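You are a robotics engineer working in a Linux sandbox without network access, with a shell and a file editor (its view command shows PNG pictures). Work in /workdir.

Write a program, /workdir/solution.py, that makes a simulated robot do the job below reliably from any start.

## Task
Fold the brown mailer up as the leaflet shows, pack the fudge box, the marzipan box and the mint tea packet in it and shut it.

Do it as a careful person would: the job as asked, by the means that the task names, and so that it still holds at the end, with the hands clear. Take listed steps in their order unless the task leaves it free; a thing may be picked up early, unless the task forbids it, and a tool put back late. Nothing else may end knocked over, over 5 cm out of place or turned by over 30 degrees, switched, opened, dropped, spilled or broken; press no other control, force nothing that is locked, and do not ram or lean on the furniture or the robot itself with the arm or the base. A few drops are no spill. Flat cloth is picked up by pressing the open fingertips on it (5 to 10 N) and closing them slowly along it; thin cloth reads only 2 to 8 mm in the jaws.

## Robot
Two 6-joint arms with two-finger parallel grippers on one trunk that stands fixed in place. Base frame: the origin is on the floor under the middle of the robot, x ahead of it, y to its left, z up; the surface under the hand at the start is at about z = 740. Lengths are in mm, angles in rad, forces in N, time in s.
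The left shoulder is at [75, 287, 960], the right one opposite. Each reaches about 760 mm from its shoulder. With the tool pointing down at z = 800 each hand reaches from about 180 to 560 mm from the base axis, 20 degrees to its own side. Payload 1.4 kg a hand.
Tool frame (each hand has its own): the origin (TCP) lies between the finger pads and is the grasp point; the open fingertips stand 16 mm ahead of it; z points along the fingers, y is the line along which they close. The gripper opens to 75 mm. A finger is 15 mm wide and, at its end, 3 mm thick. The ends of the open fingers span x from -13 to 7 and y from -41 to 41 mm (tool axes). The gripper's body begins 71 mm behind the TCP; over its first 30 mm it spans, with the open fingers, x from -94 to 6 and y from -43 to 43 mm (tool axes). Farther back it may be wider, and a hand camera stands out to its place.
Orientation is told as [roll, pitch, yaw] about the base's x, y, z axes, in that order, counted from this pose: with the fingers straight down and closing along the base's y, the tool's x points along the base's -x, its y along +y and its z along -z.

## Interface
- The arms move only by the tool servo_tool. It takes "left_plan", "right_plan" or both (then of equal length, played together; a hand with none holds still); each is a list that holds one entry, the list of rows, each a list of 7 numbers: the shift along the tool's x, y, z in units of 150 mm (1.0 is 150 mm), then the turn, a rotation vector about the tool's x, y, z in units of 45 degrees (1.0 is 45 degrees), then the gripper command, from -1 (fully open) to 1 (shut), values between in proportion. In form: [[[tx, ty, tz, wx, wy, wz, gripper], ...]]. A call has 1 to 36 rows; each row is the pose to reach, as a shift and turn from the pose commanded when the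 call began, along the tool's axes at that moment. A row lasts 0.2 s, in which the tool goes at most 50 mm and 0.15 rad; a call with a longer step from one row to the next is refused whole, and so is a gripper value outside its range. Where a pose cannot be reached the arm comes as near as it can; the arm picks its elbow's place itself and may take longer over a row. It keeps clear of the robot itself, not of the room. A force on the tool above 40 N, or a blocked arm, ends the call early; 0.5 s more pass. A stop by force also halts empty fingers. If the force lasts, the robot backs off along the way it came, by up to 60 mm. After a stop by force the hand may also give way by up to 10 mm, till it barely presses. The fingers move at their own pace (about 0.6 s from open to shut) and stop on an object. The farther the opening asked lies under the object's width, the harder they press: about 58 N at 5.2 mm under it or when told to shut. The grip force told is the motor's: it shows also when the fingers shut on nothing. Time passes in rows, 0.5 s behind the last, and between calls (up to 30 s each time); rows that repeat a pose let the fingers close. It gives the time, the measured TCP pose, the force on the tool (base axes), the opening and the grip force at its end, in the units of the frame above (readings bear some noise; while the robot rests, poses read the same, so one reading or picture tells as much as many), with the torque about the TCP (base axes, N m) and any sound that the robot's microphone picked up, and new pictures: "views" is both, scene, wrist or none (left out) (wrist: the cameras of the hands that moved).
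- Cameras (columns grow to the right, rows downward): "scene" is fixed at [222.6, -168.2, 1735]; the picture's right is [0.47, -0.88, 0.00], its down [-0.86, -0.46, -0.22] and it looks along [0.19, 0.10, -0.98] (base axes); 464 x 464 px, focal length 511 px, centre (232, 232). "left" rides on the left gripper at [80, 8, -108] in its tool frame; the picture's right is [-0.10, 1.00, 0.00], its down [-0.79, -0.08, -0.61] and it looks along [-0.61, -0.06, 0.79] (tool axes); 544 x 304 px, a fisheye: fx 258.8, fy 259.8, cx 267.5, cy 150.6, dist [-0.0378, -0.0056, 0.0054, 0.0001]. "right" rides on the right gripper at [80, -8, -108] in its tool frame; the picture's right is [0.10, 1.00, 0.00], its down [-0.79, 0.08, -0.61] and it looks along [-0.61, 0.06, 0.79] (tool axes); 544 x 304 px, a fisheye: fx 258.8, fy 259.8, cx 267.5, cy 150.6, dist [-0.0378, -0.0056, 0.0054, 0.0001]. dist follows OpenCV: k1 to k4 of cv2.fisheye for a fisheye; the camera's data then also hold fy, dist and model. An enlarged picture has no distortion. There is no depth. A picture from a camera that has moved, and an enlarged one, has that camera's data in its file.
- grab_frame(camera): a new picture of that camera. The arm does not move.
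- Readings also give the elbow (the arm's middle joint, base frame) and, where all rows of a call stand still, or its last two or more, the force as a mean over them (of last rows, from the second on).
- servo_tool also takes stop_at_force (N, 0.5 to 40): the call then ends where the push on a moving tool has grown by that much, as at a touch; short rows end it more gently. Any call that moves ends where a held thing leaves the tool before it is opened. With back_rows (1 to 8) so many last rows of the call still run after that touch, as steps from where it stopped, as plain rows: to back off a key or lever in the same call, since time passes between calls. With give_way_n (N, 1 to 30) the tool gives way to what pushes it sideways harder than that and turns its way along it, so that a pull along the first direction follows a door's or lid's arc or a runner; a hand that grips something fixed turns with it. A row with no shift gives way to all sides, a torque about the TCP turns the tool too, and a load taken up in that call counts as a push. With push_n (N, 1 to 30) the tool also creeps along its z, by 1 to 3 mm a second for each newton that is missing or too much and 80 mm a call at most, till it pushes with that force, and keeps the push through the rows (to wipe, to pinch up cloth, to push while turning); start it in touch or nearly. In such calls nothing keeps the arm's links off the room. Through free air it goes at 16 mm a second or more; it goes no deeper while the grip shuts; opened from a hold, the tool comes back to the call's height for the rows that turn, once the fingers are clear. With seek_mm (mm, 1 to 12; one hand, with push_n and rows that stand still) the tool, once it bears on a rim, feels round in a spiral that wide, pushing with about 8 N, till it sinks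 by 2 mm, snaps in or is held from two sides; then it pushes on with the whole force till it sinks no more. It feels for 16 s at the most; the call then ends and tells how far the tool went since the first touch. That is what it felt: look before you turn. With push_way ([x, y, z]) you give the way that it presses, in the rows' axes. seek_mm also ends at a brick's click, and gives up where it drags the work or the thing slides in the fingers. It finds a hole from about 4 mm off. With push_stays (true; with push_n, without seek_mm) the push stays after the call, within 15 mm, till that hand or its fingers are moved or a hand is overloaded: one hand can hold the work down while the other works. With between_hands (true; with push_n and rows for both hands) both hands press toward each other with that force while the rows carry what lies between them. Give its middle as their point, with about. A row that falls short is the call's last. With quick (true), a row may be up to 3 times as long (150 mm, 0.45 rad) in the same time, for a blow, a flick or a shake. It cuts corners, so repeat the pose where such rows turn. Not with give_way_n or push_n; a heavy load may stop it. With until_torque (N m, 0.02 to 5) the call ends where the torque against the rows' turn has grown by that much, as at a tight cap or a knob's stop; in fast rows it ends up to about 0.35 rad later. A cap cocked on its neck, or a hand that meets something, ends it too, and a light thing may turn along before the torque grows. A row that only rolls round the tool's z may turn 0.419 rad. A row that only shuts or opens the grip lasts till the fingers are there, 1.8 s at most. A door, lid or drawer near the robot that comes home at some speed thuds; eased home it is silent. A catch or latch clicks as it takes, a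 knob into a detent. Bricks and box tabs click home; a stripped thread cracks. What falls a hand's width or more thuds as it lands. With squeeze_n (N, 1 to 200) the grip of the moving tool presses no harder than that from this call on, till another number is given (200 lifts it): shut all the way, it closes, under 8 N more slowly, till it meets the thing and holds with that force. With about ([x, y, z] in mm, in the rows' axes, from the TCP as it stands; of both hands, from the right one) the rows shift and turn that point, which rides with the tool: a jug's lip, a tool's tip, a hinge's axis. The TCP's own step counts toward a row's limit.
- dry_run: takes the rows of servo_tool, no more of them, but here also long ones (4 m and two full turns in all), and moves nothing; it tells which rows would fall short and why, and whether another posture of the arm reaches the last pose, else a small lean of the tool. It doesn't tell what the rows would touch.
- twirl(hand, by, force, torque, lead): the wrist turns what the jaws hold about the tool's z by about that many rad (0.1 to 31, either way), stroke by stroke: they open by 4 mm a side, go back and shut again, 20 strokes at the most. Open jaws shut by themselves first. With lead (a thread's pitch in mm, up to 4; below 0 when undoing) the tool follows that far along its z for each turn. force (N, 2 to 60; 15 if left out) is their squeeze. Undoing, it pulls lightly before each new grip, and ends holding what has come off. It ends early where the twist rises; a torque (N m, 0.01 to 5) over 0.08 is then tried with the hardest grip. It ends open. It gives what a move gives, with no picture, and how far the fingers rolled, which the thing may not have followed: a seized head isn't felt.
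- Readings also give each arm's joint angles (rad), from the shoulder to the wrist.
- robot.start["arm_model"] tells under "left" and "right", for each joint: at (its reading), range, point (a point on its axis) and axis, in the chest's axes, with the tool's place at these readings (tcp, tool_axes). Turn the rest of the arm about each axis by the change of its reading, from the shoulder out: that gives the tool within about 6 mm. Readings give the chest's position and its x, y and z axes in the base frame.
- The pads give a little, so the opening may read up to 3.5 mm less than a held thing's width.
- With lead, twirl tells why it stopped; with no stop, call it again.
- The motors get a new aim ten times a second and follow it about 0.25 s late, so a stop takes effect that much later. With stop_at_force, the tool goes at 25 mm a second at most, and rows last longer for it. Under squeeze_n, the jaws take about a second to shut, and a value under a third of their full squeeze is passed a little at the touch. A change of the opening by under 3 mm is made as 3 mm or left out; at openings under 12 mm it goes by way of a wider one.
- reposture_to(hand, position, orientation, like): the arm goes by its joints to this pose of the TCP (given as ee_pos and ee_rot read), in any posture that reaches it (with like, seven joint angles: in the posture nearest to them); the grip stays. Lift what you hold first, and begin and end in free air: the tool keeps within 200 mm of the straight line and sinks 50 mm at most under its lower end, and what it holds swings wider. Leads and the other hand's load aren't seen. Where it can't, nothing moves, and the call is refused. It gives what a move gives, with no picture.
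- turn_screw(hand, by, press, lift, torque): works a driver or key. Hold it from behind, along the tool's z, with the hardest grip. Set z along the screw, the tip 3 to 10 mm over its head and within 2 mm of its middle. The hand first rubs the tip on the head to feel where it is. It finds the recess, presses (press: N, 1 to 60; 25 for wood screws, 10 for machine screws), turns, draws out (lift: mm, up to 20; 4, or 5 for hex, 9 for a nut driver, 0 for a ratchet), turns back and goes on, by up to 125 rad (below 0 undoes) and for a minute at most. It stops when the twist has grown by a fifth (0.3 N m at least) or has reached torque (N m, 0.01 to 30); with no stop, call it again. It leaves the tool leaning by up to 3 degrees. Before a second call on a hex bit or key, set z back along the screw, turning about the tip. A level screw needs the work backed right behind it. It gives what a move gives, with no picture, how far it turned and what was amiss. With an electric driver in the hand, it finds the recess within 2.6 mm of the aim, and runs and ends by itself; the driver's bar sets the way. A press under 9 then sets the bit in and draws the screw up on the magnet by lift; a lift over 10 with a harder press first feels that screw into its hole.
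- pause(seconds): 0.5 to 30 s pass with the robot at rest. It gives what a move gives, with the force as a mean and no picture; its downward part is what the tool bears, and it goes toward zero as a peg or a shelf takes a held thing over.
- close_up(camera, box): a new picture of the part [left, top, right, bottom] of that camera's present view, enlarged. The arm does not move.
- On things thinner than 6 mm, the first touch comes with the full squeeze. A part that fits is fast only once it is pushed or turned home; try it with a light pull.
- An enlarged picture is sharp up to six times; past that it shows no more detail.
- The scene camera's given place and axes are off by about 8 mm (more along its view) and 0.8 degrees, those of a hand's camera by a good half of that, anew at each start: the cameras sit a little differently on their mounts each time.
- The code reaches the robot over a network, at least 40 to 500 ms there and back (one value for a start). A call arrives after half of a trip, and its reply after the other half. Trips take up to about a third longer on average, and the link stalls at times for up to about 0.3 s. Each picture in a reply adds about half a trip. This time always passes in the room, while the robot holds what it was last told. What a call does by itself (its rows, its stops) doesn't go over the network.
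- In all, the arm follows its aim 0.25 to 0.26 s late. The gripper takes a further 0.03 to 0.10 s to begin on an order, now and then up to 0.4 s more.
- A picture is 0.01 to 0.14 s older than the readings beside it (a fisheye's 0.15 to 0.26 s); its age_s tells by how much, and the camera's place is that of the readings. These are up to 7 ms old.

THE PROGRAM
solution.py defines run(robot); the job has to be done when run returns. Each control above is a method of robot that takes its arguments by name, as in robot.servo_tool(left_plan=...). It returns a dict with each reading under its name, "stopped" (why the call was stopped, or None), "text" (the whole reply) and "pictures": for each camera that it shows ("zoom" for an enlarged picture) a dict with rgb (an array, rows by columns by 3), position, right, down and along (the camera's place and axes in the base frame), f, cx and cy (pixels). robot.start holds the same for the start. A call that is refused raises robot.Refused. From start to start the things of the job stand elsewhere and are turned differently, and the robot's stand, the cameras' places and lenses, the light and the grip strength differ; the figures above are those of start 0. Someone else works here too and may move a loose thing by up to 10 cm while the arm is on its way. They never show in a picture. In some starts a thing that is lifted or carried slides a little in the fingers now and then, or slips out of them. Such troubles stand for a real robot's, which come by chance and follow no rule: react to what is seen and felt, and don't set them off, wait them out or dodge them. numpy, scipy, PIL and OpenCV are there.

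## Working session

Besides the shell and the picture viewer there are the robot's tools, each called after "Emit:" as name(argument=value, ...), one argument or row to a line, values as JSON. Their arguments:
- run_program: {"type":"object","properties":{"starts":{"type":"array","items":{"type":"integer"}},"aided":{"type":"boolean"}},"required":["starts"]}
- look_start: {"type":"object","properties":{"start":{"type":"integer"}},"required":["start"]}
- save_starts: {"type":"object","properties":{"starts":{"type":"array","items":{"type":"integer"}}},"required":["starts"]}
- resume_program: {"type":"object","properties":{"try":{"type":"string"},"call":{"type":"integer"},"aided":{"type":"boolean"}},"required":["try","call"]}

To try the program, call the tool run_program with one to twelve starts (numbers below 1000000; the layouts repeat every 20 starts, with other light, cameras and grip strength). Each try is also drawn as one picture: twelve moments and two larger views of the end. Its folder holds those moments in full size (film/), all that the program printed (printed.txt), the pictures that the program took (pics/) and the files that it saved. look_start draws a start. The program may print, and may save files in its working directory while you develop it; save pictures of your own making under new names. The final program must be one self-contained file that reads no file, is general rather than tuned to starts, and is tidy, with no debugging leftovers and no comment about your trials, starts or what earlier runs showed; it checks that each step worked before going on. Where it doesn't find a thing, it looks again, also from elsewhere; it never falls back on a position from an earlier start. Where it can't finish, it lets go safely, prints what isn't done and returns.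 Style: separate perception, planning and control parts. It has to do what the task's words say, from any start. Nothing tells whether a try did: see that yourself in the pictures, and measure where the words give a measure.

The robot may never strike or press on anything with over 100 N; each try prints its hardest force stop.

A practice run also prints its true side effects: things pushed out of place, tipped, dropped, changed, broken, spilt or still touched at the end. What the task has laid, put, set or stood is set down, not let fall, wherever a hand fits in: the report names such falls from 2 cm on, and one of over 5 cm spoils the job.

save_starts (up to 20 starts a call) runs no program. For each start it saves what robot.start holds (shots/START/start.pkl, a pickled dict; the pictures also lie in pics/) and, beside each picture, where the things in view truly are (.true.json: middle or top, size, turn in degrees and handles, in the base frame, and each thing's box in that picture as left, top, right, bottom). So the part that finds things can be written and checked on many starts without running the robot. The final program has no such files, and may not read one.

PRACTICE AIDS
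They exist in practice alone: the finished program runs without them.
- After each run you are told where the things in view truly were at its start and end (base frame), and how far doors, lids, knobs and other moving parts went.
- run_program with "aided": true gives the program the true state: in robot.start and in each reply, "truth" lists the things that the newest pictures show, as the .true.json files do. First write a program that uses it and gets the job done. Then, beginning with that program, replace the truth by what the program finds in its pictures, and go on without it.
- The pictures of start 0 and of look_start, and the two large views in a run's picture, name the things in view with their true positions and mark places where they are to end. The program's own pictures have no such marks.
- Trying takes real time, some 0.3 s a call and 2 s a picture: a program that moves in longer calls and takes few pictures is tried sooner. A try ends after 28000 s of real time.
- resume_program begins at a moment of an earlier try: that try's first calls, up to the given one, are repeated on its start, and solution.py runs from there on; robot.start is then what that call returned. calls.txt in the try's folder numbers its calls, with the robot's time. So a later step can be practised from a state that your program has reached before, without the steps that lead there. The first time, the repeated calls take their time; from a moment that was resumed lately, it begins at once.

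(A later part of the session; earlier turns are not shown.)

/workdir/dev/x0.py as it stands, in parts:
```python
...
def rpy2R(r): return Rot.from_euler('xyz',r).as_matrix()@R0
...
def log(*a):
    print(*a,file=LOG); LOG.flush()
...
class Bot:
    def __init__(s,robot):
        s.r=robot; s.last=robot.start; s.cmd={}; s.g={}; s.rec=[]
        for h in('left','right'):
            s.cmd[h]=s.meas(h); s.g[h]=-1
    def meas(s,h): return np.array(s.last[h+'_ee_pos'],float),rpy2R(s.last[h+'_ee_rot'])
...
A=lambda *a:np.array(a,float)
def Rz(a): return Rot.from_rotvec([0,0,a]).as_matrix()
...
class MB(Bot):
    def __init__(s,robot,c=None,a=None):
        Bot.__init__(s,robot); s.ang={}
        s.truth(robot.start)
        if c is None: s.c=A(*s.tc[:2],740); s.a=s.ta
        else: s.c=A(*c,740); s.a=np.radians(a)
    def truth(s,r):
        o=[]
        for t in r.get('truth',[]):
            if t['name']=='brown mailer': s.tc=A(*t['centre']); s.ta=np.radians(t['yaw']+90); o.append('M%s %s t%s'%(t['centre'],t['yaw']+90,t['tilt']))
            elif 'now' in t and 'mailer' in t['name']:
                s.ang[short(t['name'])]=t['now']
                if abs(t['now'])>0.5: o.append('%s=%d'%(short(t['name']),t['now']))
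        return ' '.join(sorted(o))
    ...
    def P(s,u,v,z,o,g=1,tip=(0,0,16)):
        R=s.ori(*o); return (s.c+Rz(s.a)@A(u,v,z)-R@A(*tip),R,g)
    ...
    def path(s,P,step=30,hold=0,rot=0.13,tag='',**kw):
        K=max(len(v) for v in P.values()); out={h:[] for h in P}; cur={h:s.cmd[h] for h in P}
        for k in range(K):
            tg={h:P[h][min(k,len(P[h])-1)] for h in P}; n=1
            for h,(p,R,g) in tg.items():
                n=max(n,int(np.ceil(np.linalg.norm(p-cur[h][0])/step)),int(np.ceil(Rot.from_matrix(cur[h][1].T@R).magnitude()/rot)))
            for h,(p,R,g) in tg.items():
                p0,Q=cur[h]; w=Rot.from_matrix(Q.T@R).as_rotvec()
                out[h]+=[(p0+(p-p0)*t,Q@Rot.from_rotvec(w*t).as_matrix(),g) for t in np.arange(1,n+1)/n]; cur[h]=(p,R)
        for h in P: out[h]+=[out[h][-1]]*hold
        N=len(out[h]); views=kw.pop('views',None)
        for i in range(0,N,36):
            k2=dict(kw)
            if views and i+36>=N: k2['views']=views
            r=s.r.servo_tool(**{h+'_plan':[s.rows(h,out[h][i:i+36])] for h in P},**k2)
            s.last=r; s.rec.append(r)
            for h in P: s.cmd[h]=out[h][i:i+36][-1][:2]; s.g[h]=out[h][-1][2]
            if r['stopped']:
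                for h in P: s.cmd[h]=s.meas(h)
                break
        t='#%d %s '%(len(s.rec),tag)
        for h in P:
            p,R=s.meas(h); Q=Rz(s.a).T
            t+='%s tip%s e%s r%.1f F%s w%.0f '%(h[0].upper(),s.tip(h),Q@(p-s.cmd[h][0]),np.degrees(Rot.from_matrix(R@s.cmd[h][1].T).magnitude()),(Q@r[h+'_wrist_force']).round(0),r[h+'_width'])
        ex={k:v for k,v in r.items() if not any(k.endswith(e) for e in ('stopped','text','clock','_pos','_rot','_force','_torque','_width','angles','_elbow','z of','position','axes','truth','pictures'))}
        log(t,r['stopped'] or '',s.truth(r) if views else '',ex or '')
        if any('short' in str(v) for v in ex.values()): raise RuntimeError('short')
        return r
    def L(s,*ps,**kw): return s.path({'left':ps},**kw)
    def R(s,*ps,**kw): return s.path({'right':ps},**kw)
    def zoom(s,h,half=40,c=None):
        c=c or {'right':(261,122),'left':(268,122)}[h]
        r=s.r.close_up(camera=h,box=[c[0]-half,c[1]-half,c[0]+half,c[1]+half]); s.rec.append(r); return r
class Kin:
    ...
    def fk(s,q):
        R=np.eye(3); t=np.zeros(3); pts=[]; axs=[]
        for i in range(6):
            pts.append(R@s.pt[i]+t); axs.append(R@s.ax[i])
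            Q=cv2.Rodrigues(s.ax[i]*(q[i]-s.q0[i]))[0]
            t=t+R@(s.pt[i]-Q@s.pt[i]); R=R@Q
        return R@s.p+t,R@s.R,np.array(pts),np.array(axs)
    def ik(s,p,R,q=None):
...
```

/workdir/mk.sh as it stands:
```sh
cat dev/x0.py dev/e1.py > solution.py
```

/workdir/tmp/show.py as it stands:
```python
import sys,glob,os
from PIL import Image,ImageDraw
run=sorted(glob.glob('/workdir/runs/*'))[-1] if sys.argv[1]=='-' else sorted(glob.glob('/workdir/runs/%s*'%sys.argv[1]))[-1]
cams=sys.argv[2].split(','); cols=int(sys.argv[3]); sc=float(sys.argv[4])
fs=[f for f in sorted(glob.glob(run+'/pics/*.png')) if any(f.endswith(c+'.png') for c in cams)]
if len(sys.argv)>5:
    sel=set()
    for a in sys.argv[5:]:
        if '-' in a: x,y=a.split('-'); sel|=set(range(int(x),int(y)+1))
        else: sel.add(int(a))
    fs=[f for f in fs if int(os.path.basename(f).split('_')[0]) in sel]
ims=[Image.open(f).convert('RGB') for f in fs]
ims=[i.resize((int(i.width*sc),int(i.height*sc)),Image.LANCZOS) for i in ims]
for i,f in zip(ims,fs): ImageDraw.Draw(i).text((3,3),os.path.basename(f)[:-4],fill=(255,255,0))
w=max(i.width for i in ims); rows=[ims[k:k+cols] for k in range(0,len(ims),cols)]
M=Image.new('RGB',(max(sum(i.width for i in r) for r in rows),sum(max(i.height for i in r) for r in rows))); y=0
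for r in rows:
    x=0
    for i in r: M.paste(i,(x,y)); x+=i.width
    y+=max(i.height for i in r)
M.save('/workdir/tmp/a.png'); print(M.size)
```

```bash
cd /workdir; ./lg | paste -sd' ' | sed 's/#/\n#/g'
```

```text
#1 L tip[36.3 73.2 23.1] e[-3.5 2.9 3.1] r1.4 F[-1 -1 2] w0 R tip[-132.1 -43.9 22.8] e[-3.9 -3.7 2.8] r1.4 F[-2 0 2] w0  
#2 L tip[37.4 70.6 0.2] e[-2.4 0.5 15.2] r1.1 F[-1 2 27] w0  
#3 ((90, -6, 0), -1) R tip[-87.9 -60.9 5.4] e[-3 -0.8 4.5] r1.0 F[-3 -2 12] w75  
#4 R tip[-80.8 -62.1 6.6] e[-8.6 -2 0.2] r2.1 F[-6 -3 2] w75  M[388, 23, 741.0] -6.0 t0 
#6 R tip[-80 -62.3 8.6] e[-8.2 -2.2 -3.8] r2.3 F[-4 1 -3] w75  M[388, 23, 741.0] -6.0 t0 fW=0 
#8 R tip[-73.7 -60.2 15.3] e[-2.9 -0.3 -3.2] r0.9 F[0 1 -3] w75  M[388, 23, 741.0] -6.0 t0 fW=0 
#10 R tip[-72.3 -58.5 23.8] e[-2.4 1.4 -2.7] r0.8 F[0 0 -4] w75  M[388, 23, 741.0] -6.0 t0 fW=0 
#12 ((90, -12, 0), -1) R tip[-87.8 -60.9 8.7] e[-2.2 -0.8 4] r1.0 F[-2 -4 10] w75  
#13 R tip[-80.7 -61.3 9.8] e[-7.9 -1.2 0.1] r2.0 F[-5 -5 3] w75  M[388, 23, 741.0] -6.0 t0 
#15 R tip[-80.1 -61.2 12.3] e[-7.8 -1.2 -3.3] r2.0 F[-4 -0 -3] w75  M[388, 22, 741.0] -6.0 t0 fW=2 
#17 R tip[-74.8 -59.1 18.5] e[-3.4 0.9 -3.2] r0.9 F[-1 1 -4] w75  M[388, 22, 741.0] -6.0 t0 fW=1 
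#19 R tip[-73 -58.1 26.8] e[-2.5 1.8 -2.9] r0.9 F[0 1 -3] w75  M[388, 22, 741.0] -6.0 t0 fW=1 
#21 ((90, -18, 0), -1) R tip[-87.6 -62 12.7] e[-1.2 -1.8 4.1] r0.7 F[-2 -4 12] w74  
#22 R tip[-81 -62.2 12.6] e[-7.3 -2.1 -0.6] r1.5 F[-6 -6 3] w75  M[388, 22, 741.0] -6.0 t0 
#24 R tip[-80.4 -62.4 14.1] e[-7.3 -2.3 -5] r1.8 F[-3 0 -4] w75  M[389, 22, 741.0] -6.0 t0 fW=1 
#26 R tip[-76 -60.6 22] e[-3.6 -0.6 -3.2] r0.8 F[-1 0 -3] w75  M[389, 22, 741.0] -6.0 t0 fW=1 
#28 R tip[-74.3 -58.9 29.3] e[-2.8 1 -4] r0.7 F[0 0 -4] w75  M[389, 22, 741.0] -6.0 t0 fW=1 
#30 ((90, -10, 0), -1) R tip[-85.4 -62 8.3] e[-0.5 -1.8 4.7] r0.7 F[-3 -2 10] w75  
#31 R tip[-77 -63.2 7.5] e[-12.3 -3.1 -0.8] r2.5 F[-8 -6 3] w75  M[390, 21, 741.0] -5.0 t0 fW=0 
#33 R tip[-75.8 -63.9 9.3] e[-11.7 -3.7 -5] r2.6 F[-3 -0 -5] w75  M[391, 21, 741.0] -4.0 t0 fW=1 
#35 R tip[-75.3 -64.1 14.7] e[-11.7 -3.9 -5.6] r2.7 F[-4 0 -5] w75  M[391, 21, 741.0] -4.0 t0 fW=6 
#37 R tip[-65.3 -58.9 25] e[-3.2 1 -3.4] r0.6 F[-0 1 -3] w75  M[391, 20, 741.0] -4.0 t0 fW=0 
#39 ((90, -20, 0), 1) R tip[-125.6 -61.7 -0.1] e[-0.8 -1.5 3.9] r1.0 F[-1 -2 10] w0  
#40 R tip[-122.9 -62.6 0] e[-18 -2.5 0] r4.2 F[-14 1 14] w0  M[391, 20, 741.0] -4.0 t0 fW=0 
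#42 R tip[-113.2 -62 2.2] e[-9.3 -1.9 -3.9] r2.5 F[-2 2 -2] w0  M[392, 20, 741.0] -4.0 t0 fW=0 
#44 R tip[-106.6 -60.2 8.7] e[-3.7 -0.2 -3.6] r0.9 F[-0 1 -3] w0  M[392, 20, 741.0] -4.0 t0 
#46 R tip[-104.6 -59 16.7] e[-2.6 0.9 -3.6] r0.7 F[-0 2 -4] w0  M[392, 20, 741.0] -4.0 t0 
#48 R tip[-103.4 -59.2 17.8] e[-2.4 0.7 -3.6] r0.7 F[0 2 -4] w0 M[392, 20, 741.0] -4.0 t0  
#49 R tip[-92.6 -59.6 29.3] e[-1.8 0.4 -4.1] r0.5 F[-0 0 -5] w0 M[392, 20, 741.0] -4.0 t0  
#50 R tip[-78.5 -59.9 38.6] e[-1.2 0 -2.6] r0.4 F[-1 -1 -2] w0 M[392, 20, 741.0] -4.0 t0  
#51 R tip[-62.1 -59.8 43.9] e[-0.3 0.1 -0.1] r0.5 F[-2 -3 1] w0 M[392, 20, 741.0] -4.0 t0  
#52 R tip[-134 -58.2 66] e[-1 1.7 -2.9] r0.8 F[2 3 -3] w0 M[392, 20, 741.0] -4.0 t0  
#53 R tip[-134.4 -58.6 67.6] e[-1.4 1.3 -2.3] r0.8 F[2 4 -3] w0 M[392, 20, 741.0] -4.0 t0 {'left_mean force': [0.65, 2.24, 26.55], 'right_mean force': [1.98, 4.08, -2.2]}
```

```bash
cd /workdir; cat > dev/e1.py <<'E'
def run(robot):
    b=MB(robot); P=b.P
    oL=(-45,0,15); oR=(90,-10,0)
    b.path({'left':[P(20,0,200,oL),P(20,0,20,oL)],'right':[P(-60,-240,200,oR)]})
    b.L(P(20,0,-6,oL),step=5,hold=1)
    b.L(P(-25,0,-6,oL),step=5,hold=1,views='both')
    b.L(P(-20,0,20,oL),step=10,hold=1,views='both')
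    b.c=A(*b.tc[:2],740); b.a=b.ta
    b.L(P(40,70,20,oL),P(40,70,-12,oL),step=10,hold=1)
    Q=lambda u,z:P(u,-50,z,oR)
    b.R(Q(-135,100),Q(-135,-15),step=20,hold=1,views='wrist')
    b.R(Q(-118,-15),step=5,hold=1,views='wrist')
    for t in (0,15,30,45,60,75,90):
        t=np.radians(t); b.R(Q(-59-50*np.cos(t)-5*np.sin(t),50*np.sin(t)-10*np.cos(t)),step=8,hold=1,views='wrist')
    b.R(Q(-130,60),step=8,hold=1,views='wrist')
    b.R(Q(-130,61),step=8,hold=20,views='both')
E
sh mk.sh
```

```text
(no output)
```

Emit:
run_program(
  starts=[5],
  aided=true,
)

```text
start 5: the program ran to its end; ended at 36 s after 16 calls; force stops 0; side effects: gift box is still touched; picture: runs/011_start5/film.png
truly, at the start (base frame, mm): brown mailer middle [386.0, 24.0, 741.0], turned -97.0 degrees; fudge box middle [598.0, 234.0, 749.0], turned -13.0 degrees; brown mailer inside top [390.0, 23.0, 743.0], turned -97.0 degrees; marzipan box middle [415.0, -254.0, 749.0], turned -15.0 degrees; mint tea packet middle [544.0, -218.0, 749.0], turned 103.0 degrees; waste strainer middle [361.0, 481.0, 765.0], turned -90.0 degrees; waste bowl middle [361.0, 571.0, 780.0], turned -90.0 degrees; brown mailer right inner wall middle [362.0, -169.0, 741.0], turned to 0.0 degrees (shut 90.0, open 0.0); brown mailer right front ear middle [283.0, -80.0, 741.0], turned to -0.0 degrees (shut 90.0, open 0.0); brown mailer right wall top middle [366.0, -135.0, 741.0], turned to 0.0 degrees (shut 90.0, open 0.0); brown mailer right outer wall middle [370.0, -100.0, 741.0], turned to -0.0 degrees (shut 90.0, open 0.0); thumb screw middle [451.0, 481.0, 779.0], turned -90.0 degrees; brown mailer right back ear middle [460.0, -103.0, 741.0], turned to 0.0 degrees (shut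 90.0, open 0.0); waste gasket middle [451.0, 571.0, 765.0], turned -90.0 degrees; brown mailer front wall middle [297.0, 35.0, 741.0], turned to 0.0 degrees (shut 90.0, open 0.0); long slat middle [461.0, -353.0, 770.0], turned -180.0 degrees
truly, at the end (base frame, mm): brown mailer middle [375.0, 22.0, 741.0], turned -97.0 degrees; fudge box middle [598.0, 234.0, 749.0], turned -13.0 degrees; brown mailer inside top [379.0, 22.0, 743.0], turned -97.0 degrees; marzipan box middle [415.0, -254.0, 749.0], turned -15.0 degrees; mint tea packet middle [544.0, -218.0, 749.0], turned 103.0 degrees; brown mailer left outer wall middle [390.0, 146.0, 742.0], turned to 0.0 degrees (shut 90.0, open 0.0); brown mailer left back ear middle [478.0, 127.0, 742.0], turned to 0.0 degrees (shut 90.0, open 0.0); brown mailer left wall top middle [394.0, 181.0, 742.0], turned to -0.0 degrees (shut 90.0, open 0.0); brown mailer back wall middle [465.0, 11.0, 742.0], turned to 0.0 degrees (shut 90.0, open 0.0); brown mailer front wall middle [286.0, 33.0, 742.0], turned to 0.1 degrees (shut 90.0, open 0.0); brown mailer right front ear middle [273.0, -83.0, 742.0], turned to 0.0 degrees (shut 90.0, open 0.0); brown mailer left inner wall middle [398.0, 215.0, 742.0], turned to -0.0 degrees (shut 90.0, open 0.0); brown mailer left front ear middle [301.0, 148.0, 742.0], turned to 0.0 degrees (shut 90.0, open 0.0); brown mailer left lid wing middle [567.0, 105.0, 742.0], turned to 0.0 degrees (shut 90.0, open 0.0); brown mailer lid middle [554.0, 1.0, 742.0], turned to -0.0 degrees (shut 90.0, open 0.0); brown mailer right outer wall middle [361.0, -102.0, 742.0], turned to 0.0 degrees (shut 90.0, open 0.0)
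truly, parts that move: brown mailer right inner wall turns from 90 (shut) to 0 (open) degrees: 0 at the start, 0 to 0 on the way, 0 at the end; brown mailer right front ear turns from 90 (shut) to 0 (open) degrees: -0 at the start, -0 to -0 on the way, 0 at the end; brown mailer right wall top turns from 90 (shut) to 0 (open) degrees: 0 at the start, 0 to 0 on the way, 0 at the end; brown mailer right outer wall turns from 90 (shut) to 0 (open) degrees: -0 at the start, -0 to -0 on the way, 0 at the end; brown mailer right back ear turns from 90 (shut) to 0 (open) degrees: 0 at the start, 0 to 0 on the way, 0 at the end; brown mailer front wall turns from 90 (shut) to 0 (open) degrees: 0 at the start, 0 to 0.1 on the way, 0.1 at the end; brown mailer back wall turns from 90 (shut) to 0 (open) degrees: -0 at the start, -0 to -0 on the way, 0 at the end; brown mailer left outer wall turns from 90 (shut) to 0 (open) degrees: -0 at the start, -0 to -0 on the way, 0 at the end
```

```bash
cd /workdir; ./lg | paste -sd' ' | sed 's/#/\n#/g';  python3 tmp/show.py - right 4 0.6
```

```text
#1 L tip[16.7 3.6 22.7] e[-3.1 3.4 2.7] r1.3 F[-1 -1 2] w0 R tip[-62.3 -239.2 199.3] e[-2.1 0.7 -0.7] r1.0 F[3 2 1] w0  
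#2 L tip[18.5 0.4 2.5] e[-1.4 0.4 8.5] r0.7 F[-0 1 14] w0  
#3 L tip[8.5 -2.9 2.5] e[31.6 -2.7 8.3] r7.6 F[8 2 15] w0 M[382, 22, 741.0] -7.0 t0  
#4 L tip[-19.6 2.5 16.8] e[0.4 2.4 -3.2] r0.7 F[-0 -0 -3] w0 M[375, 22, 742.0] -7.0 t0  
#5 L tip[37.2 71 0.7] e[-2.7 1 12.7] r1.1 F[-2 2 25] w0  
#6 R tip[-137.7 -51.2 -13.9] e[-2.5 -1.2 1.1] r0.6 F[-0 -2 3] w0 M[375, 22, 741.0] -7.0 t0  
#7 R tip[-126.8 -51.3 -14.4] e[-8.3 -1.3 0.6] r1.8 F[-6 -3 4] w0 M[375, 22, 741.0] -7.0 t0  
#8 R tip[-126.8 -50.8 -13.4] e[-16.7 -0.8 -3.3] r4.3 F[-9 -4 -1] w0 M[375, 22, 741.0] -7.0 t0  
#9 R tip[-125.1 -52.6 -3.1] e[-15.4 -2.5 -6.2] r4.2 F[-5 3 -7] w0 M[375, 22, 741.0] -7.0 t0  
#10 R tip[-108 -50.7 13.4] e[-3 -0.7 -2.9] r0.9 F[-1 1 -4] w0 M[375, 22, 741.0] -7.0 t0  
#11 R tip[-100.4 -49.2 25.7] e[-2.4 0.8 -2.5] r0.6 F[1 0 -3] w0 M[375, 22, 741.0] -7.0 t0  
#12 R tip[-90.3 -49.9 36.4] e[-1.9 0.1 -1.9] r0.6 F[0 2 -3] w0 M[375, 22, 741.0] -7.0 t0  
#13 R tip[-78.5 -49.3 43.6] e[-1.6 0.6 -2.1] r0.5 F[-0 -1 -3] w0 M[375, 22, 741.0] -7.0 t0  
#14 R tip[-64 -48.6 49.9] e[0 1.3 -0.1] r0.6 F[-3 -5 -0] w0 M[375, 22, 741.0] -7.0 t0  
#15 R tip[-131.3 -48.9 58.1] e[-1.1 1 -1.9] r0.8 F[3 5 -1] w0 M[375, 22, 741.0] -7.0 t0  
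#16 R tip[-131.7 -49.1 59.1] e[-1.5 0.9 -1.9] r0.8 F[1 3 -3] w0 M[375, 22, 741.0] -7.0 t0 {'left_mean force': [0.13, 2.49, 24.68], 'right_mean force': [1.86, 2.37, -2.85]}
(1304, 546)
```

View /workdir/tmp/a.png

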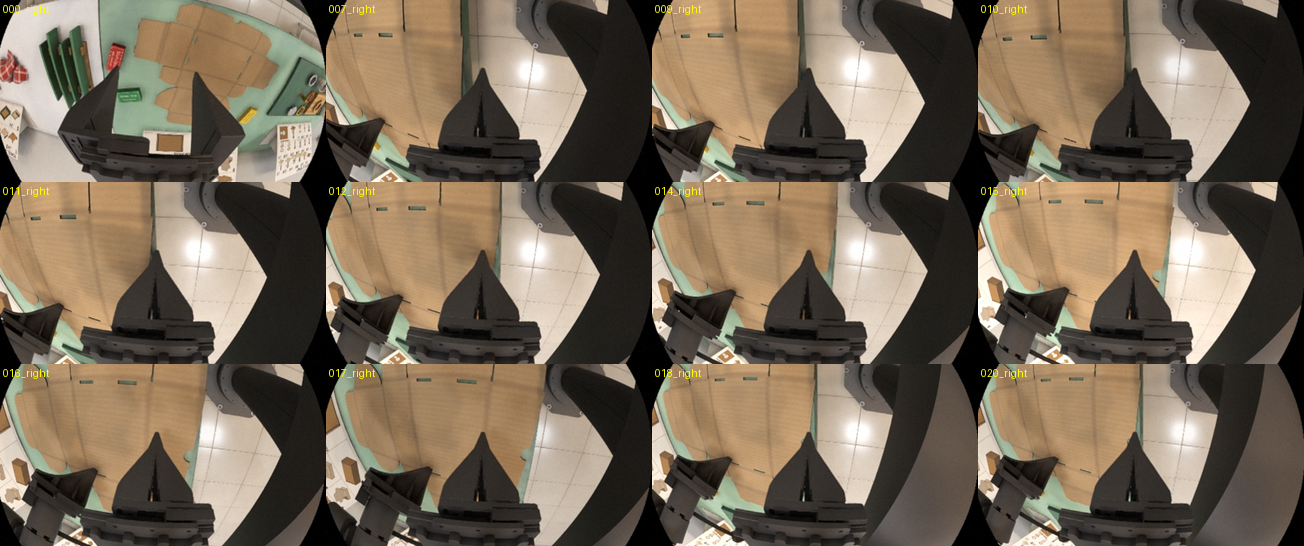

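```bash
cd /workdir; python3 - <<'E'
s=open('dev/x0.py').read()
s=s.replace("""            if r['stopped']:
                for h in P: s.cmd[h]=s.meas(h)""","""            r['cmd']=dict(s.cmd)
            if r['stopped']:
                for h in P: s.cmd[h]=s.meas(h)""")
s+='''
def run(robot):
    import traceback
    B=[]
    try: main(robot,B)
    except Exception: log(traceback.format_exc()[-600:])
    pickle.dump((robot.start,[{k:({c:{a:v for a,v in p.items() if a!='rgb'} for c,p in v.items()} if k=='pictures' else v) for k,v in r.items()} for r in B[0].rec]),open('rec.pkl','wb'))
'''
open('dev/x0.py','w').write(s)
E
cat > dev/e1.py <<'E'
def main(robot,B):
    b=MB(robot); P=b.P; B.append(b)
    oL=(-45,0,15); oR=(90,-10,0)
    b.path({'left':[P(20,0,200,oL),P(20,0,20,oL)],'right':[P(-60,-240,200,oR)]})
    b.L(P(20,0,-12,oL),step=5,hold=1)
    for u,v in ((35,0),(20,0),(20,20),(20,-20),(20,0),(0,0)): b.L(P(u,v,-12,oL),step=5,hold=2)
    b.L(P(-25,0,-3,oL),step=5,hold=1)
    b.L(P(-50,0,-3,oL),step=5,hold=1,views='both')
    b.L(P(-20,0,-1,oL),P(-20,0,20,oL),step=10,hold=1,views='both')
    b.c=A(*b.tc[:2],740); b.a=b.ta
    b.L(P(40,70,20,oL),P(40,70,-12,oL),step=10,hold=1)
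    Q=lambda u,z:P(u,-50,z,oR)
    b.R(Q(-135,100),Q(-135,-15),step=20,hold=1,views='wrist')
    b.R(Q(-118,-15),step=5,hold=1,views='wrist')
    for t in (0,15,30,45,60,75,90):
        t=np.radians(t); b.R(Q(-59-45*np.cos(t)-5*np.sin(t),45*np.sin(t)-15*np.cos(t)),step=8,hold=1,views='wrist')
    b.R(Q(-130,60),step=8,hold=1,views='wrist')
    b.R(Q(-130,61),step=8,hold=20,views='both')
E
sh mk.sh
cat > tmp/kp.py <<'E'
import sys,glob,os; os.chdir('/workdir/tmp'); sys.path.insert(0,'/workdir/dev')
from x0 import *
st,rec=pickle.load(open(sorted(glob.glob('/workdir/runs/*'))[-1]+'/rec.pkl','rb'))
np.set_printoptions(precision=2)
D=[];T=[]
for h in('left','right'):
    K=Kin(st,h)
    for r in rec:
        if 'cmd' not in r: continue
        q=A(*r[h+'_joint angles'])[[0,1,3,4,5,6]]
        p,R,pts,axs=K.fk(q)
        qm,_=K.ik(A(*r[h+'_ee_pos']),rpy2R(r[h+'_ee_rot']),q)
        qc,_=K.ik(*r['cmd'][h],q)
        J=np.r_[np.cross(axs,p-pts).T/1000,axs.T]
        tau=-J.T@np.r_[r[h+'_wrist_force'],r[h+'_wrist_torque']]
        D.append(qc-qm);T.append(tau)
        if len(D)%6==0: print(h,p-r[h+'_ee_pos'],np.degrees(qc-qm),tau)
D=np.array(D);T=np.array(T)
for i in range(6):
    k=np.polyfit(D[:,i],T[:,i],1); print(i,k,np.std(T[:,i]-np.polyval(k,D[:,i])))
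E
```

```text
(no output)
```

Emit:
run_program(
  starts=[5],
  aided=true,
)

```text
start 5: the program ran to its end; ended at 32 s after 13 calls; force stops 0; side effects: gift box is still touched; picture: runs/012_start5/film.png
truly, at the start (base frame, mm): brown mailer middle [386.0, 24.0, 741.0], turned -97.0 degrees; fudge box middle [598.0, 234.0, 749.0], turned -13.0 degrees; brown mailer inside top [390.0, 23.0, 743.0], turned -97.0 degrees; marzipan box middle [415.0, -254.0, 749.0], turned -15.0 degrees; mint tea packet middle [544.0, -218.0, 749.0], turned 103.0 degrees; waste strainer middle [361.0, 481.0, 765.0], turned -90.0 degrees; waste bowl middle [361.0, 571.0, 780.0], turned -90.0 degrees; brown mailer right inner wall middle [362.0, -169.0, 741.0], turned to 0.0 degrees (shut 90.0, open 0.0); brown mailer right front ear middle [283.0, -80.0, 741.0], turned to -0.0 degrees (shut 90.0, open 0.0); brown mailer right wall top middle [366.0, -135.0, 741.0], turned to 0.0 degrees (shut 90.0, open 0.0); brown mailer right outer wall middle [370.0, -100.0, 741.0], turned to -0.0 degrees (shut 90.0, open 0.0); thumb screw middle [451.0, 481.0, 779.0], turned -90.0 degrees; brown mailer right back ear middle [460.0, -103.0, 741.0], turned to 0.0 degrees (shut 90.0, open 0.0); waste gasket middle [451.0, 571.0, 765.0], turned -90.0 degrees; brown mailer front wall middle [297.0, 35.0, 741.0], turned to 0.0 degrees (shut 90.0, open 0.0); long slat middle [461.0, -353.0, 770.0], turned -180.0 degrees
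truly, at the end (base frame, mm): brown mailer middle [357.0, 20.0, 741.0], turned -97.0 degrees; fudge box middle [598.0, 234.0, 749.0], turned -13.0 degrees; brown mailer inside top [361.0, 20.0, 743.0], turned -97.0 degrees; marzipan box middle [415.0, -254.0, 749.0], turned -15.0 degrees; mint tea packet middle [544.0, -218.0, 749.0], turned 103.0 degrees; brown mailer left outer wall middle [374.0, 144.0, 742.0], turned to 0.0 degrees (shut 90.0, open 0.0); brown mailer left back ear middle [461.0, 124.0, 742.0], turned to 0.0 degrees (shut 90.0, open 0.0); brown mailer front wall middle [268.0, 32.0, 742.0], turned to 0.0 degrees (shut 90.0, open 0.0); brown mailer right front ear middle [254.0, -83.0, 742.0], turned to 0.0 degrees (shut 90.0, open 0.0); brown mailer left wall top middle [378.0, 179.0, 742.0], turned to -0.0 degrees (shut 90.0, open 0.0); brown mailer back wall middle [447.0, 9.0, 741.0], turned to 0.0 degrees (shut 90.0, open 0.0); brown mailer left inner wall middle [383.0, 213.0, 742.0], turned to -0.0 degrees (shut 90.0, open 0.0); brown mailer left front ear middle [284.0, 147.0, 742.0], turned to 0.0 degrees (shut 90.0, open 0.0); brown mailer left lid wing middle [550.0, 101.0, 742.0], turned to 0.0 degrees (shut 90.0, open 0.0); brown mailer right outer wall middle [341.0, -104.0, 742.0], turned to 0.0 degrees (shut 90.0, open 0.0); brown mailer lid middle [535.0, -3.0, 742.0], turned to -0.0 degrees (shut 90.0, open 0.0)
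truly, parts that move: brown mailer right inner wall turns from 90 (shut) to 0 (open) degrees: 0 at the start, 0 to 0 on the way, 0 at the end; brown mailer right front ear turns from 90 (shut) to 0 (open) degrees: -0 at the start, -0 to -0 on the way, 0 at the end; brown mailer right wall top turns from 90 (shut) to 0 (open) degrees: 0 at the start, 0 to 0 on the way, 0 at the end; brown mailer right outer wall turns from 90 (shut) to 0 (open) degrees: -0 at the start, -0 to -0 on the way, 0 at the end; brown mailer right back ear turns from 90 (shut) to 0 (open) degrees: 0 at the start, 0 to 0 on the way, 0 at the end; brown mailer front wall turns from 90 (shut) to 0 (open) degrees: 0 at the start, 0 to 0 on the way, 0 at the end; brown mailer back wall turns from 90 (shut) to 0 (open) degrees: -0 at the start, -0 to -0 on the way, 0 at the end; brown mailer left outer wall turns from 90 (shut) to 0 (open) degrees: -0 at the start, -0 to -0 on the way, 0 at the end
```

```bash
cd /workdir; ./lg | paste -sd' ' | sed 's/#/\n#/g'; python3 tmp/kp.py
```

```text
#1 L tip[17.1 3 22.5] e[-2.7 2.7 2.5] r1.3 F[-1 -1 2] w0 R tip[-61.6 -239.5 199.4] e[-1.4 0.5 -0.6] r0.7 F[-1 0 1] w0 {'cmd': {'left': (array([406.4, 25.7, 775.5]), array([[-0.6, 0.8, -0],  [0.8, 0.6, -0.3],  [-0.2, -0.2, -1]])), 'right': (array([294.4, -206.6, 955.8]), array([[-0.1, -1 , 0.2],  [-1 , 0.1, -0],  [-0 , -0.2, -1]]))}} 
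#2 L tip[18 0.3 1.2] e[-1.8 0.3 13.1] r0.8 F[-2 3 23] w0 {'cmd': {'left': (array([406.4, 25.7, 743.5]), array([[-0.6, 0.8, -0],  [0.8, 0.6, -0.3],  [-0.2, -0.2, -1]])), 'right': (array([294.4, -206.6, 955.8]), array([[-0.1, -1 , 0.2],  [-1 , 0.1, -0],  [-0 , -0.2, -1]]))}} 
#3 L tip[19.6 1.8 1.4] e[-14.5 1.8 13.3] r3.9 F[-6 3 20] w0 {'left_mean force': [-4.85, 3.66, 20.31], 'right_mean force': [0.16, 0.01, 0.91], 'cmd': {'left': (array([421.2, 23.8, 743.5]), array([[-0.6, 0.8, -0],  [0.8, 0.6, -0.3],  [-0.2, -0.2, -1]])), 'right': (array([294.4, -206.6, 955.8]), array([[-0.1, -1 , 0.2],  [-1 , 0.1, -0],  [-0 , -0.2, -1]]))}} 
#4 L tip[17.7 0.2 1.5] e[-2 0.4 13.4] r1.4 F[3 2 23] w0 {'left_mean force': [3.08, 2.07, 22.06], 'right_mean force': [-0.08, -0.29, 0.52], 'cmd': {'left': (array([406.4, 25.7, 743.5]), array([[-0.6, 0.8, -0],  [0.8, 0.6, -0.3],  [-0.2, -0.2, -1]])), 'right': (array([294.4, -206.6, 955.8]), array([[-0.1, -1 , 0.2],  [-1 , 0.1, -0],  [-0 , -0.2, -1]]))}} 
#5 L tip[19.9 4.2 1.6] e[0 -14.7 13.2] r4.4 F[2 -3 21] w0 {'left_mean force': [1.71, -3.32, 20.16], 'right_mean force': [-0.29, -0.3, 0.45], 'cmd': {'left': (array([408.8, 45.5, 743.5]), array([[-0.6, 0.8, -0],  [0.8, 0.6, -0.3],  [-0.2, -0.2, -1]])), 'right': (array([294.4, -206.6, 955.8]), array([[-0.1, -1 , 0.2],  [-1 , 0.1, -0],  [-0 , -0.2, -1]]))}} 
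#6 L tip[17.3 -1.9 0.7] e[-2.5 17.1 12.9] r3.8 F[-0 9 26] w0 {'left_mean force': [0.65, 8.71, 26.23], 'right_mean force': [0.07, 0.24, 0.36], 'cmd': {'left': (array([403.9, 5.8, 743.5]), array([[-0.6, 0.8, -0],  [0.8, 0.6, -0.3],  [-0.2, -0.2, -1]])), 'right': (array([294.4, -206.6, 955.8]), array([[-0.1, -1 , 0.2],  [-1 , 0.1, -0],  [-0 , -0.2, -1]]))}} 
#7 L tip[18 0.1 1.2] e[-1.9 0.1 13.2] r1.2 F[3 1 22] w0 {'left_mean force': [2.6, 0.99, 23.31], 'right_mean force': [-0.2, -0.17, 0.45], 'cmd': {'left': (array([406.4, 25.7, 743.5]), array([[-0.6, 0.8, -0],  [0.8, 0.6, -0.3],  [-0.2, -0.2, -1]])), 'right': (array([294.4, -206.6, 955.8]), array([[-0.1, -1 , 0.2],  [-1 , 0.1, -0],  [-0 , -0.2, -1]]))}} 
#8 L tip[14.4 0.2 0.2] e[13.7 0.3 12.1] r2.8 F[4 4 24] w0 {'left_mean force': [5.04, 3.65, 23.25], 'right_mean force': [-0.04, 0.15, 0.3], 'cmd': {'left': (array([386.5, 28.1, 743.5]), array([[-0.6, 0.8, -0],  [0.8, 0.6, -0.3],  [-0.2, -0.2, -1]])), 'right': (array([294.4, -206.6, 955.8]), array([[-0.1, -1 , 0.2],  [-1 , 0.1, -0],  [-0 , -0.2, -1]]))}} 
#9 L tip[4.3 -4.5 3.2] e[27.5 -4.2 6] r6.8 F[6 0 12] w0 {'cmd': {'left': (array([361.7, 31.2, 752.5]), array([[-0.6, 0.8, -0],  [0.8, 0.6, -0.3],  [-0.2, -0.2, -1]])), 'right': (array([294.4, -206.6, 955.8]), array([[-0.1, -1 , 0.2],  [-1 , 0.1, -0],  [-0 , -0.2, -1]]))}} 
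#10 L tip[-20.3 -8.6 3.2] e[28 -8 5.9] r6.9 F[5 2 15] w0 M[358, 20, 741.0] -7.0 t0 {'cmd': {'left': (array([336.9, 34.2, 752.5]), array([[-0.6, 0.8, -0],  [0.8, 0.6, -0.3],  [-0.2, -0.2, -1]])), 'right': (array([294.4, -206.6, 955.8]), array([[-0.1, -1 , 0.2],  [-1 , 0.1, -0],  [-0 , -0.2, -1]]))}} 
#11 L tip[-21.5 -1.2 17] e[-1.4 -1.1 -3.1] r0.6 F[1 -1 -3] w0 M[357, 20, 742.0] -7.0 t0 {'cmd': {'left': (array([366.7, 30.5, 775.5]), array([[-0.6, 0.8, -0],  [0.8, 0.6, -0.3],  [-0.2, -0.2, -1]])), 'right': (array([294.4, -206.6, 955.8]), array([[-0.1, -1 , 0.2],  [-1 , 0.1, -0],  [-0 , -0.2, -1]]))}} 
#12 L tip[36.9 70.7 0.8] e[-2.9 0.7 12.8] r1.0 F[-1 3 27] w0 {'cmd': {'left': (array([405.7, 88.7, 743.5]), array([[-0.6, 0.8, -0],  [0.8, 0.6, -0.3],  [-0.2, -0.2, -1]])), 'right': (array([294.4, -206.6, 955.8]), array([[-0.1, -1 , 0.2],  [-1 , 0.1, -0],  [-0 , -0.2, -1]]))}} 
#13 R tip[-135.9 -52.5 11.1] e[-0.8 -2.4 26.1] r0.9 F[-0 -0 2] w0 M[357, 20, 741.0] -7.0 t0 {'right hand out of reach, approached as far as the arm can': "row 17 (row 17: the arm would meet the robot's body; short by 5.0 mm and 0.0 rad)", 'cmd': {'left': (arra  [0.8, 0.6, -0.3],  [-0.2, -0.2, -1]])), 'right': (array([214.2, -12.8, 740.8]), array([[-0.1, -1 , 0.2],  [-1 , 0.1, -0],  [-0 , -0.2, -1]]))}} .py", line 124, in run  try: main(robot,B)  ~~~~^^^^^^^^^  File "solution.py", line 139, in main  b.R(Q(-135,100),Q(-135,-15),step=20,hold=1,views='wrist')  ~~~^^^^^^^^^^^^^^^^^^^^^^^^^^^^^^^^^^^^^^^^^^^^^^^^^^^^^^  File "solution.py", line 92, in R  def R(s,*ps,**kw): return s.path({'right':ps},**kw)  ~~~~~~^^^^^^^^^^^^^^^^^^^  File "solution.py", line 89, in path  if any('short' in str(v) for v in ex.values()): raise RuntimeError('short')  ^^^^^^^^^^^^^^^^^^^^^^^^^^^ RuntimeError: short 
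left [-0.74 -0.31 -0.01] [ 0.61  1.6   0.29 -4.48 -2.82  0.98] [ 3.34 10.17  3.78 -1.67 -0.85  0.19]
left [0.33 0.12 0.37] [ 0.08  1.6   0.35 -2.64  0.23 -0.44] [ 1.02  9.78  4.23 -1.1   0.08 -0.16]
right [-0.24 -0.38  0.31] [ 0.06 -0.24  0.17 -0.32  0.48 -0.38] [-0.01  0.13  0.01 -0.22  0.08 -0.04]
right [-0.25 -0.42  0.37] [ 0.06 -0.27  0.19 -0.34  0.44 -0.32] [ 0.12 -0.07 -0.27 -0.24 -0.   -0.05]
0 [312.55  -0.14] 0.28153455908831376
1 [157.41   2.13] 3.3878702934458427
2 [346.73   0.05] 1.7782177500901897
3 [15.25  0.03] 0.4195574726766039
4 [14.96 -0.03] 0.12344542212231181
5 [10.  0.] 0.03632338967310037
```

```bash
cd /workdir; python3 - <<'E'
s=open('dev/x0.py').read()
s=s.replace("'truth','pictures'))","'truth','pictures','cmd','mean force'))")
s=s.replace("""    def L(s,*ps""","""    def F(s,h,pose,f,at=(0,0,16)):
        p,R,g=pose; K=s.kin[h]
        q,m=K.ik(p,R,A(*s.last[h+'_joint angles'])[[0,1,3,4,5,6]])
        _,_,pts,axs=K.fk(q)
        tau=np.cross(axs,p+R@A(*at)-pts)@(Rz(s.a)@A(*f))/1000
        p2,R2,_,_=K.fk(q+tau/A(320,320,320,15,15,10))
        return p2,R2,g
    def L(s,*ps""")
s=s.replace("Bot.__init__(s,robot); s.ang={}","Bot.__init__(s,robot); s.ang={}; s.kin={h:Kin(robot.start,h) for h in ('left','right')}")
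s=s.replace("traceback.format_exc()[-600:]","traceback.format_exc()[-200:]")
open('dev/x0.py','w').write(s)
E
cat > dev/e1.py <<'E'
def main(robot,B):
    b=MB(robot); P=b.P; B.append(b)
    oL=(-45,0,15); oR=(90,0,0)
    b.path({'left':[P(40,70,200,oL),P(40,70,20,oL)],'right':[P(-128,-40,200,oR),P(-128,-40,20,oR)]})
    b.L(P(40,70,-15,oL),step=5,hold=1)
    for oR,g,tip,push in (((90,-3,0),-1,(0,37.5,16),7),((90,-10,0),-1,(0,37.5,16),7),((90,-12,0),1,(0,-3,16),7)):
        v=-50
        Q=lambda u,z,f=0:b.F('right',P(u,v,z,oR,g,tip),(f,0,0),tip)
        b.R(Q(-122,20),Q(-122,10),Q(-122,-3),step=5,hold=1,tag=str((oR,g)))
        z0=b.tip('right',tip)[2]+0.5
        c=(261,122) if g>0 else (327,125)
        b.R(Q(-122,z0),Q(-121,z0,push),step=6); log(b.truth(b.zoom('right',25,c)))
        for z in (6,12,20):
            b.R(Q(-121+z*.1,z0+z,push),step=4); log(b.truth(b.zoom('right',25,c)))
        if b.ang['fW']>6: break
    for t in (30,50,70,90):
        t=np.radians(t); b.R(Q(-59-50*np.cos(t),50*np.sin(t),3),step=8,hold=1,views='wrist')
    b.R(Q(-120,70),step=8,hold=1,views='both')
    b.R(Q(-120,71),step=8,hold=20,views='both')
E
sh mk.sh; sed -i "s/| cut -c1/| paste -sd' ' | sed 's\/#\/\\\\n#\/g' | cut -c1/" lg; cat lg
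```

```text
#!/bin/bash
d=$(ls -d /workdir/runs/${1}* | tail -1); cat $d/log.txt | sed 's/  */ /g; s/\[ /[/g; s/ \]/]/g; s/\. / /g; s/\.\]/]/g; s/\.0,/,/g' | paste -sd' ' | sed 's/#/\n#/g' | cut -c1-${2:-260}
```

Emit:
run_program(
  starts=[5],
  aided=true,
)

```text
start 5: the program ran to its end; ended at 46 s after 35 calls; force stops 0; side effects: gift box is still touched; picture: runs/013_start5/film.png
truly, at the start (base frame, mm): brown mailer middle [386.0, 24.0, 741.0], turned -97.0 degrees; fudge box middle [598.0, 234.0, 749.0], turned -13.0 degrees; brown mailer inside top [390.0, 23.0, 743.0], turned -97.0 degrees; marzipan box middle [415.0, -254.0, 749.0], turned -15.0 degrees; mint tea packet middle [544.0, -218.0, 749.0], turned 103.0 degrees; waste strainer middle [361.0, 481.0, 765.0], turned -90.0 degrees; waste bowl middle [361.0, 571.0, 780.0], turned -90.0 degrees; brown mailer right inner wall middle [362.0, -169.0, 741.0], turned to 0.0 degrees (shut 90.0, open 0.0); brown mailer right front ear middle [283.0, -80.0, 741.0], turned to -0.0 degrees (shut 90.0, open 0.0); brown mailer right wall top middle [366.0, -135.0, 741.0], turned to 0.0 degrees (shut 90.0, open 0.0); brown mailer right outer wall middle [370.0, -100.0, 741.0], turned to -0.0 degrees (shut 90.0, open 0.0); thumb screw middle [451.0, 481.0, 779.0], turned -90.0 degrees; brown mailer right back ear middle [460.0, -103.0, 741.0], turned to 0.0 degrees (shut 90.0, open 0.0); waste gasket middle [451.0, 571.0, 765.0], turned -90.0 degrees; brown mailer front wall middle [297.0, 35.0, 741.0], turned to 0.0 degrees (shut 90.0, open 0.0); long slat middle [461.0, -353.0, 770.0], turned -180.0 degrees
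truly, at the end (base frame, mm): brown mailer middle [390.0, 21.0, 741.0], turned -95.0 degrees; fudge box middle [598.0, 234.0, 749.0], turned -13.0 degrees; brown mailer inside top [394.0, 21.0, 743.0], turned -95.0 degrees; marzipan box middle [415.0, -254.0, 749.0], turned -15.0 degrees; mint tea packet middle [544.0, -218.0, 749.0], turned 103.0 degrees; brown mailer left outer wall middle [401.0, 146.0, 742.0], turned to 0.0 degrees (shut 90.0, open 0.0); brown mailer left back ear middle [489.0, 129.0, 742.0], turned to 0.0 degrees (shut 90.0, open 0.0); brown mailer left wall top middle [404.0, 181.0, 742.0], turned to -0.0 degrees (shut 90.0, open 0.0); brown mailer back wall middle [480.0, 14.0, 741.0], turned to 0.0 degrees (shut 90.0, open 0.0); brown mailer front wall middle [300.0, 29.0, 742.0], turned to 0.3 degrees (shut 90.0, open 0.0); brown mailer right front ear middle [291.0, -87.0, 742.0], turned to -0.0 degrees (shut 90.0, open 0.0); brown mailer left inner wall middle [407.0, 215.0, 742.0], turned to -0.0 degrees (shut 90.0, open 0.0); brown mailer left front ear middle [311.0, 145.0, 742.0], turned to -0.0 degrees (shut 90.0, open 0.0); brown mailer left lid wing middle [578.0, 111.0, 742.0], turned to 0.0 degrees (shut 90.0, open 0.0); brown mailer lid middle [569.0, 6.0, 742.0], turned to -0.0 degrees (shut 90.0, open 0.0); brown mailer right outer wall middle [379.0, -103.0, 742.0], turned to 0.0 degrees (shut 90.0, open 0.0)
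truly, parts that move: brown mailer right inner wall turns from 90 (shut) to 0 (open) degrees: 0 at the start, 0 to 0 on the way, 0 at the end; brown mailer right front ear turns from 90 (shut) to 0 (open) degrees: -0 at the start, -0 to -0 on the way, -0 at the end; brown mailer right wall top turns from 90 (shut) to 0 (open) degrees: 0 at the start, 0 to 0 on the way, -0 at the end; brown mailer right outer wall turns from 90 (shut) to 0 (open) degrees: -0 at the start, -0 to -0 on the way, 0 at the end; brown mailer right back ear turns from 90 (shut) to 0 (open) degrees: 0 at the start, 0 to 0 on the way, 0 at the end; brown mailer front wall turns from 90 (shut) to 0 (open) degrees: 0 at the start, 0 to 2.5 on the way, 0.3 at the end; brown mailer left outer wall turns from 90 (shut) to 0 (open) degrees: -0 at the start, -0 to -0 on the way, 0 at the end; brown mailer left back ear turns from 90 (shut) to 0 (open) degrees: 0 at the start, 0 to 0 on the way, 0 at the end
```

```bash
cd /workdir; ./lg
```

```text
#1 L tip[36.3 73.2 23.1] e[-3.5 2.9 3.1] r1.4 F[-1 -1 2] w0 R tip[-132.1 -43.9 22.8] e[-3.9 -3.7 2.8] r1.4 F[-2 0 2] w0  
#2 L tip[37.4 70.6 0.2] e[-2.4 0.5 15.2] r1.1 F[-1 2 27] w0  
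#3 ((90, -3, 0), -1) R tip[-88.1 -50.5 3.9] e[-3.3 -0.4 5] r1.0 F[-1 -1 11] w75  
#4 R tip[-82 -50.1 5.5] e[-20.3 -6.5 -2.4] r5.4 F[-1 5 1] w75  M[387, 24, 741.0] -7.0 t0 
#6 R tip[-79.5 -51.5 8.6] e[-18.5 -7.7 -5.3] r5.1 F[-5 -1 -4] w75  M[388, 23, 741.0] -6.0 t0 fW=2 
#8 R tip[-67.8 -47 16.6] e[-8.1 -3.4 -3.4] r2.3 F[0 2 -2] w75  M[389, 22, 741.0] -6.0 t0 fW=0 
#10 R tip[-61.1 -42.2 24.6] e[-2.6 1.2 -3.4] r0.8 F[-0 0 -4] w75  M[389, 22, 741.0] -6.0 t0 fW=0 
#12 ((90, -10, 0), -1) R tip[-87.3 -51.7 7.9] e[-2 -1.6 4.4] r1.1 F[-2 -5 11] w75  
#13 R tip[-79.5 -49.9 10.6] e[-16.1 -5.7 -3.3] r4.6 F[-5 -2 -0] w75  M[389, 22, 741.0] -6.0 t0 fW=0 
#15 R tip[-78.8 -50.1 13.2] e[-16 -5.9 -6.7] r4.4 F[-4 -0 -4] w75  M[389, 22, 741.0] -6.0 t0 fW=2 
#17 R tip[-66.5 -46.2 22.6] e[-5.1 -2 -3.5] r1.6 F[-1 1 -3] w75  M[390, 22, 741.0] -5.0 t0 fW=0 
#19 R tip[-62.5 -43.5 31.1] e[-2.1 0.5 -3] r0.8 F[-0 1 -4] w75  M[390, 22, 741.0] -5.0 t0 fW=0 
#21 ((90, -12, 0), 1) R tip[-123.5 -52.6 0.6] e[1.3 -2.5 4.2] r0.8 F[-1 -1 7] w0  
#22 R tip[-116.2 -47.9 3.5] e[-11 -2.4 -2.4] r3.3 F[-5 -3 0] w0  M[390, 21, 741.0] -5.0 t0 fW=0 
#24 R tip[-106.5 -46.3 9.9] e[-2.5 -0.8 -2.1] r1.0 F[0 6 -2] w0  M[390, 21, 741.0] -5.0 t0 
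#26 R tip[-105.8 -44.4 14.7] e[-2.4 1 -3.3] r0.8 F[0 1 -5] w0  M[390, 21, 741.0] -5.0 t0 
#28 R tip[-104.6 -44.5 22.8] e[-2.1 0.9 -3.3] r0.8 F[-0 2 -4] w0  M[390, 21, 741.0] -5.0 t0 
#30 R tip[-94.9 -47.3 26.4] e[1.5 0.4 -0] r0.9 F[-1 -2 -1] w0 M[390, 21, 741.0] -5.0 t0  
#31 R tip[-85.4 -48.7 36.9] e[-0.2 -1 -2.9] r0.6 F[-1 1 -4] w0 M[390, 21, 741.0] -5.0 t0  
#32 R tip[-70.1 -48.7 45.8] e[-0.1 -1 -2.7] r0.6 F[-0 1 -2] w0 M[390, 21, 741.0] -5.0 t0  
#33 R tip[-51.2 -46.9 52.8] e[1.4 0.5 1.2] r0.9 F[-3 -6 1] w0 M[390, 21, 741.0] -5.0 t0  
#34 R tip[-120.5 -49.4 68.1] e[2.3 0.6 -1.3] r0.8 F[2 5 -2] w0 M[390, 21, 741.0] -5.0 t0  
#35 R tip[-121.3 -49.5 68.9] e[1.5 0.5 -1.5] r0.7 F[1 3 -3] w0 M[390, 21, 741.0] -5.0 t0 
```

```bash
cd /workdir; cat > dev/e1.py <<'E'
def main(robot,B):
    b=MB(robot); P=b.P; B.append(b)
    oL=(-45,0,15); oR=(0,0,0)
    b.path({'left':[P(0,20,200,oL),P(0,20,20,oL)],'right':[P(0,-232,200,oR),P(0,-232,20,oR)]})
    b.L(P(0,20,-15,oL),step=5,hold=1)
    for oR,g,tip,push in (((0,0,-10),1,(0,3,16),4),((0,0,-20),1,(0,3,16),4),((0,0,-8),-1,(0,-37.5,16),4)):
        Q=lambda v,z,f=0:b.F('right',P(-5,v,z,oR,g,tip),(0,f,0),tip)
        b.R(Q(-228,20),Q(-228,10),Q(-228,-3),step=5,hold=1,tag=str((oR,g)))
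        z0=b.tip('right',tip)[2]+0.0
        c=(261,122) if g>0 else (197,118)
        b.R(Q(-228,z0),Q(-225,z0,push),step=6); log(b.truth(b.zoom('right',25,c)))
        for z in (6,12,20):
            b.R(Q(-225+z*.1,z0+z,push),step=4); log(b.truth(b.zoom('right',25,c)))
        if b.tip('right',tip)[1]<-220: break
    for v,z in ((-215,40),(-195,50),(-170,50),(-140,50),(-110,50),(-90,50)):
        b.R(Q(v,z),step=8,hold=1,views='both')
    b.R(Q(-230,70),step=8,hold=1,views='both')
    b.R(Q(-230,71),step=8,hold=20,views='both')
E
sh mk.sh
```

```text
(no output)
```

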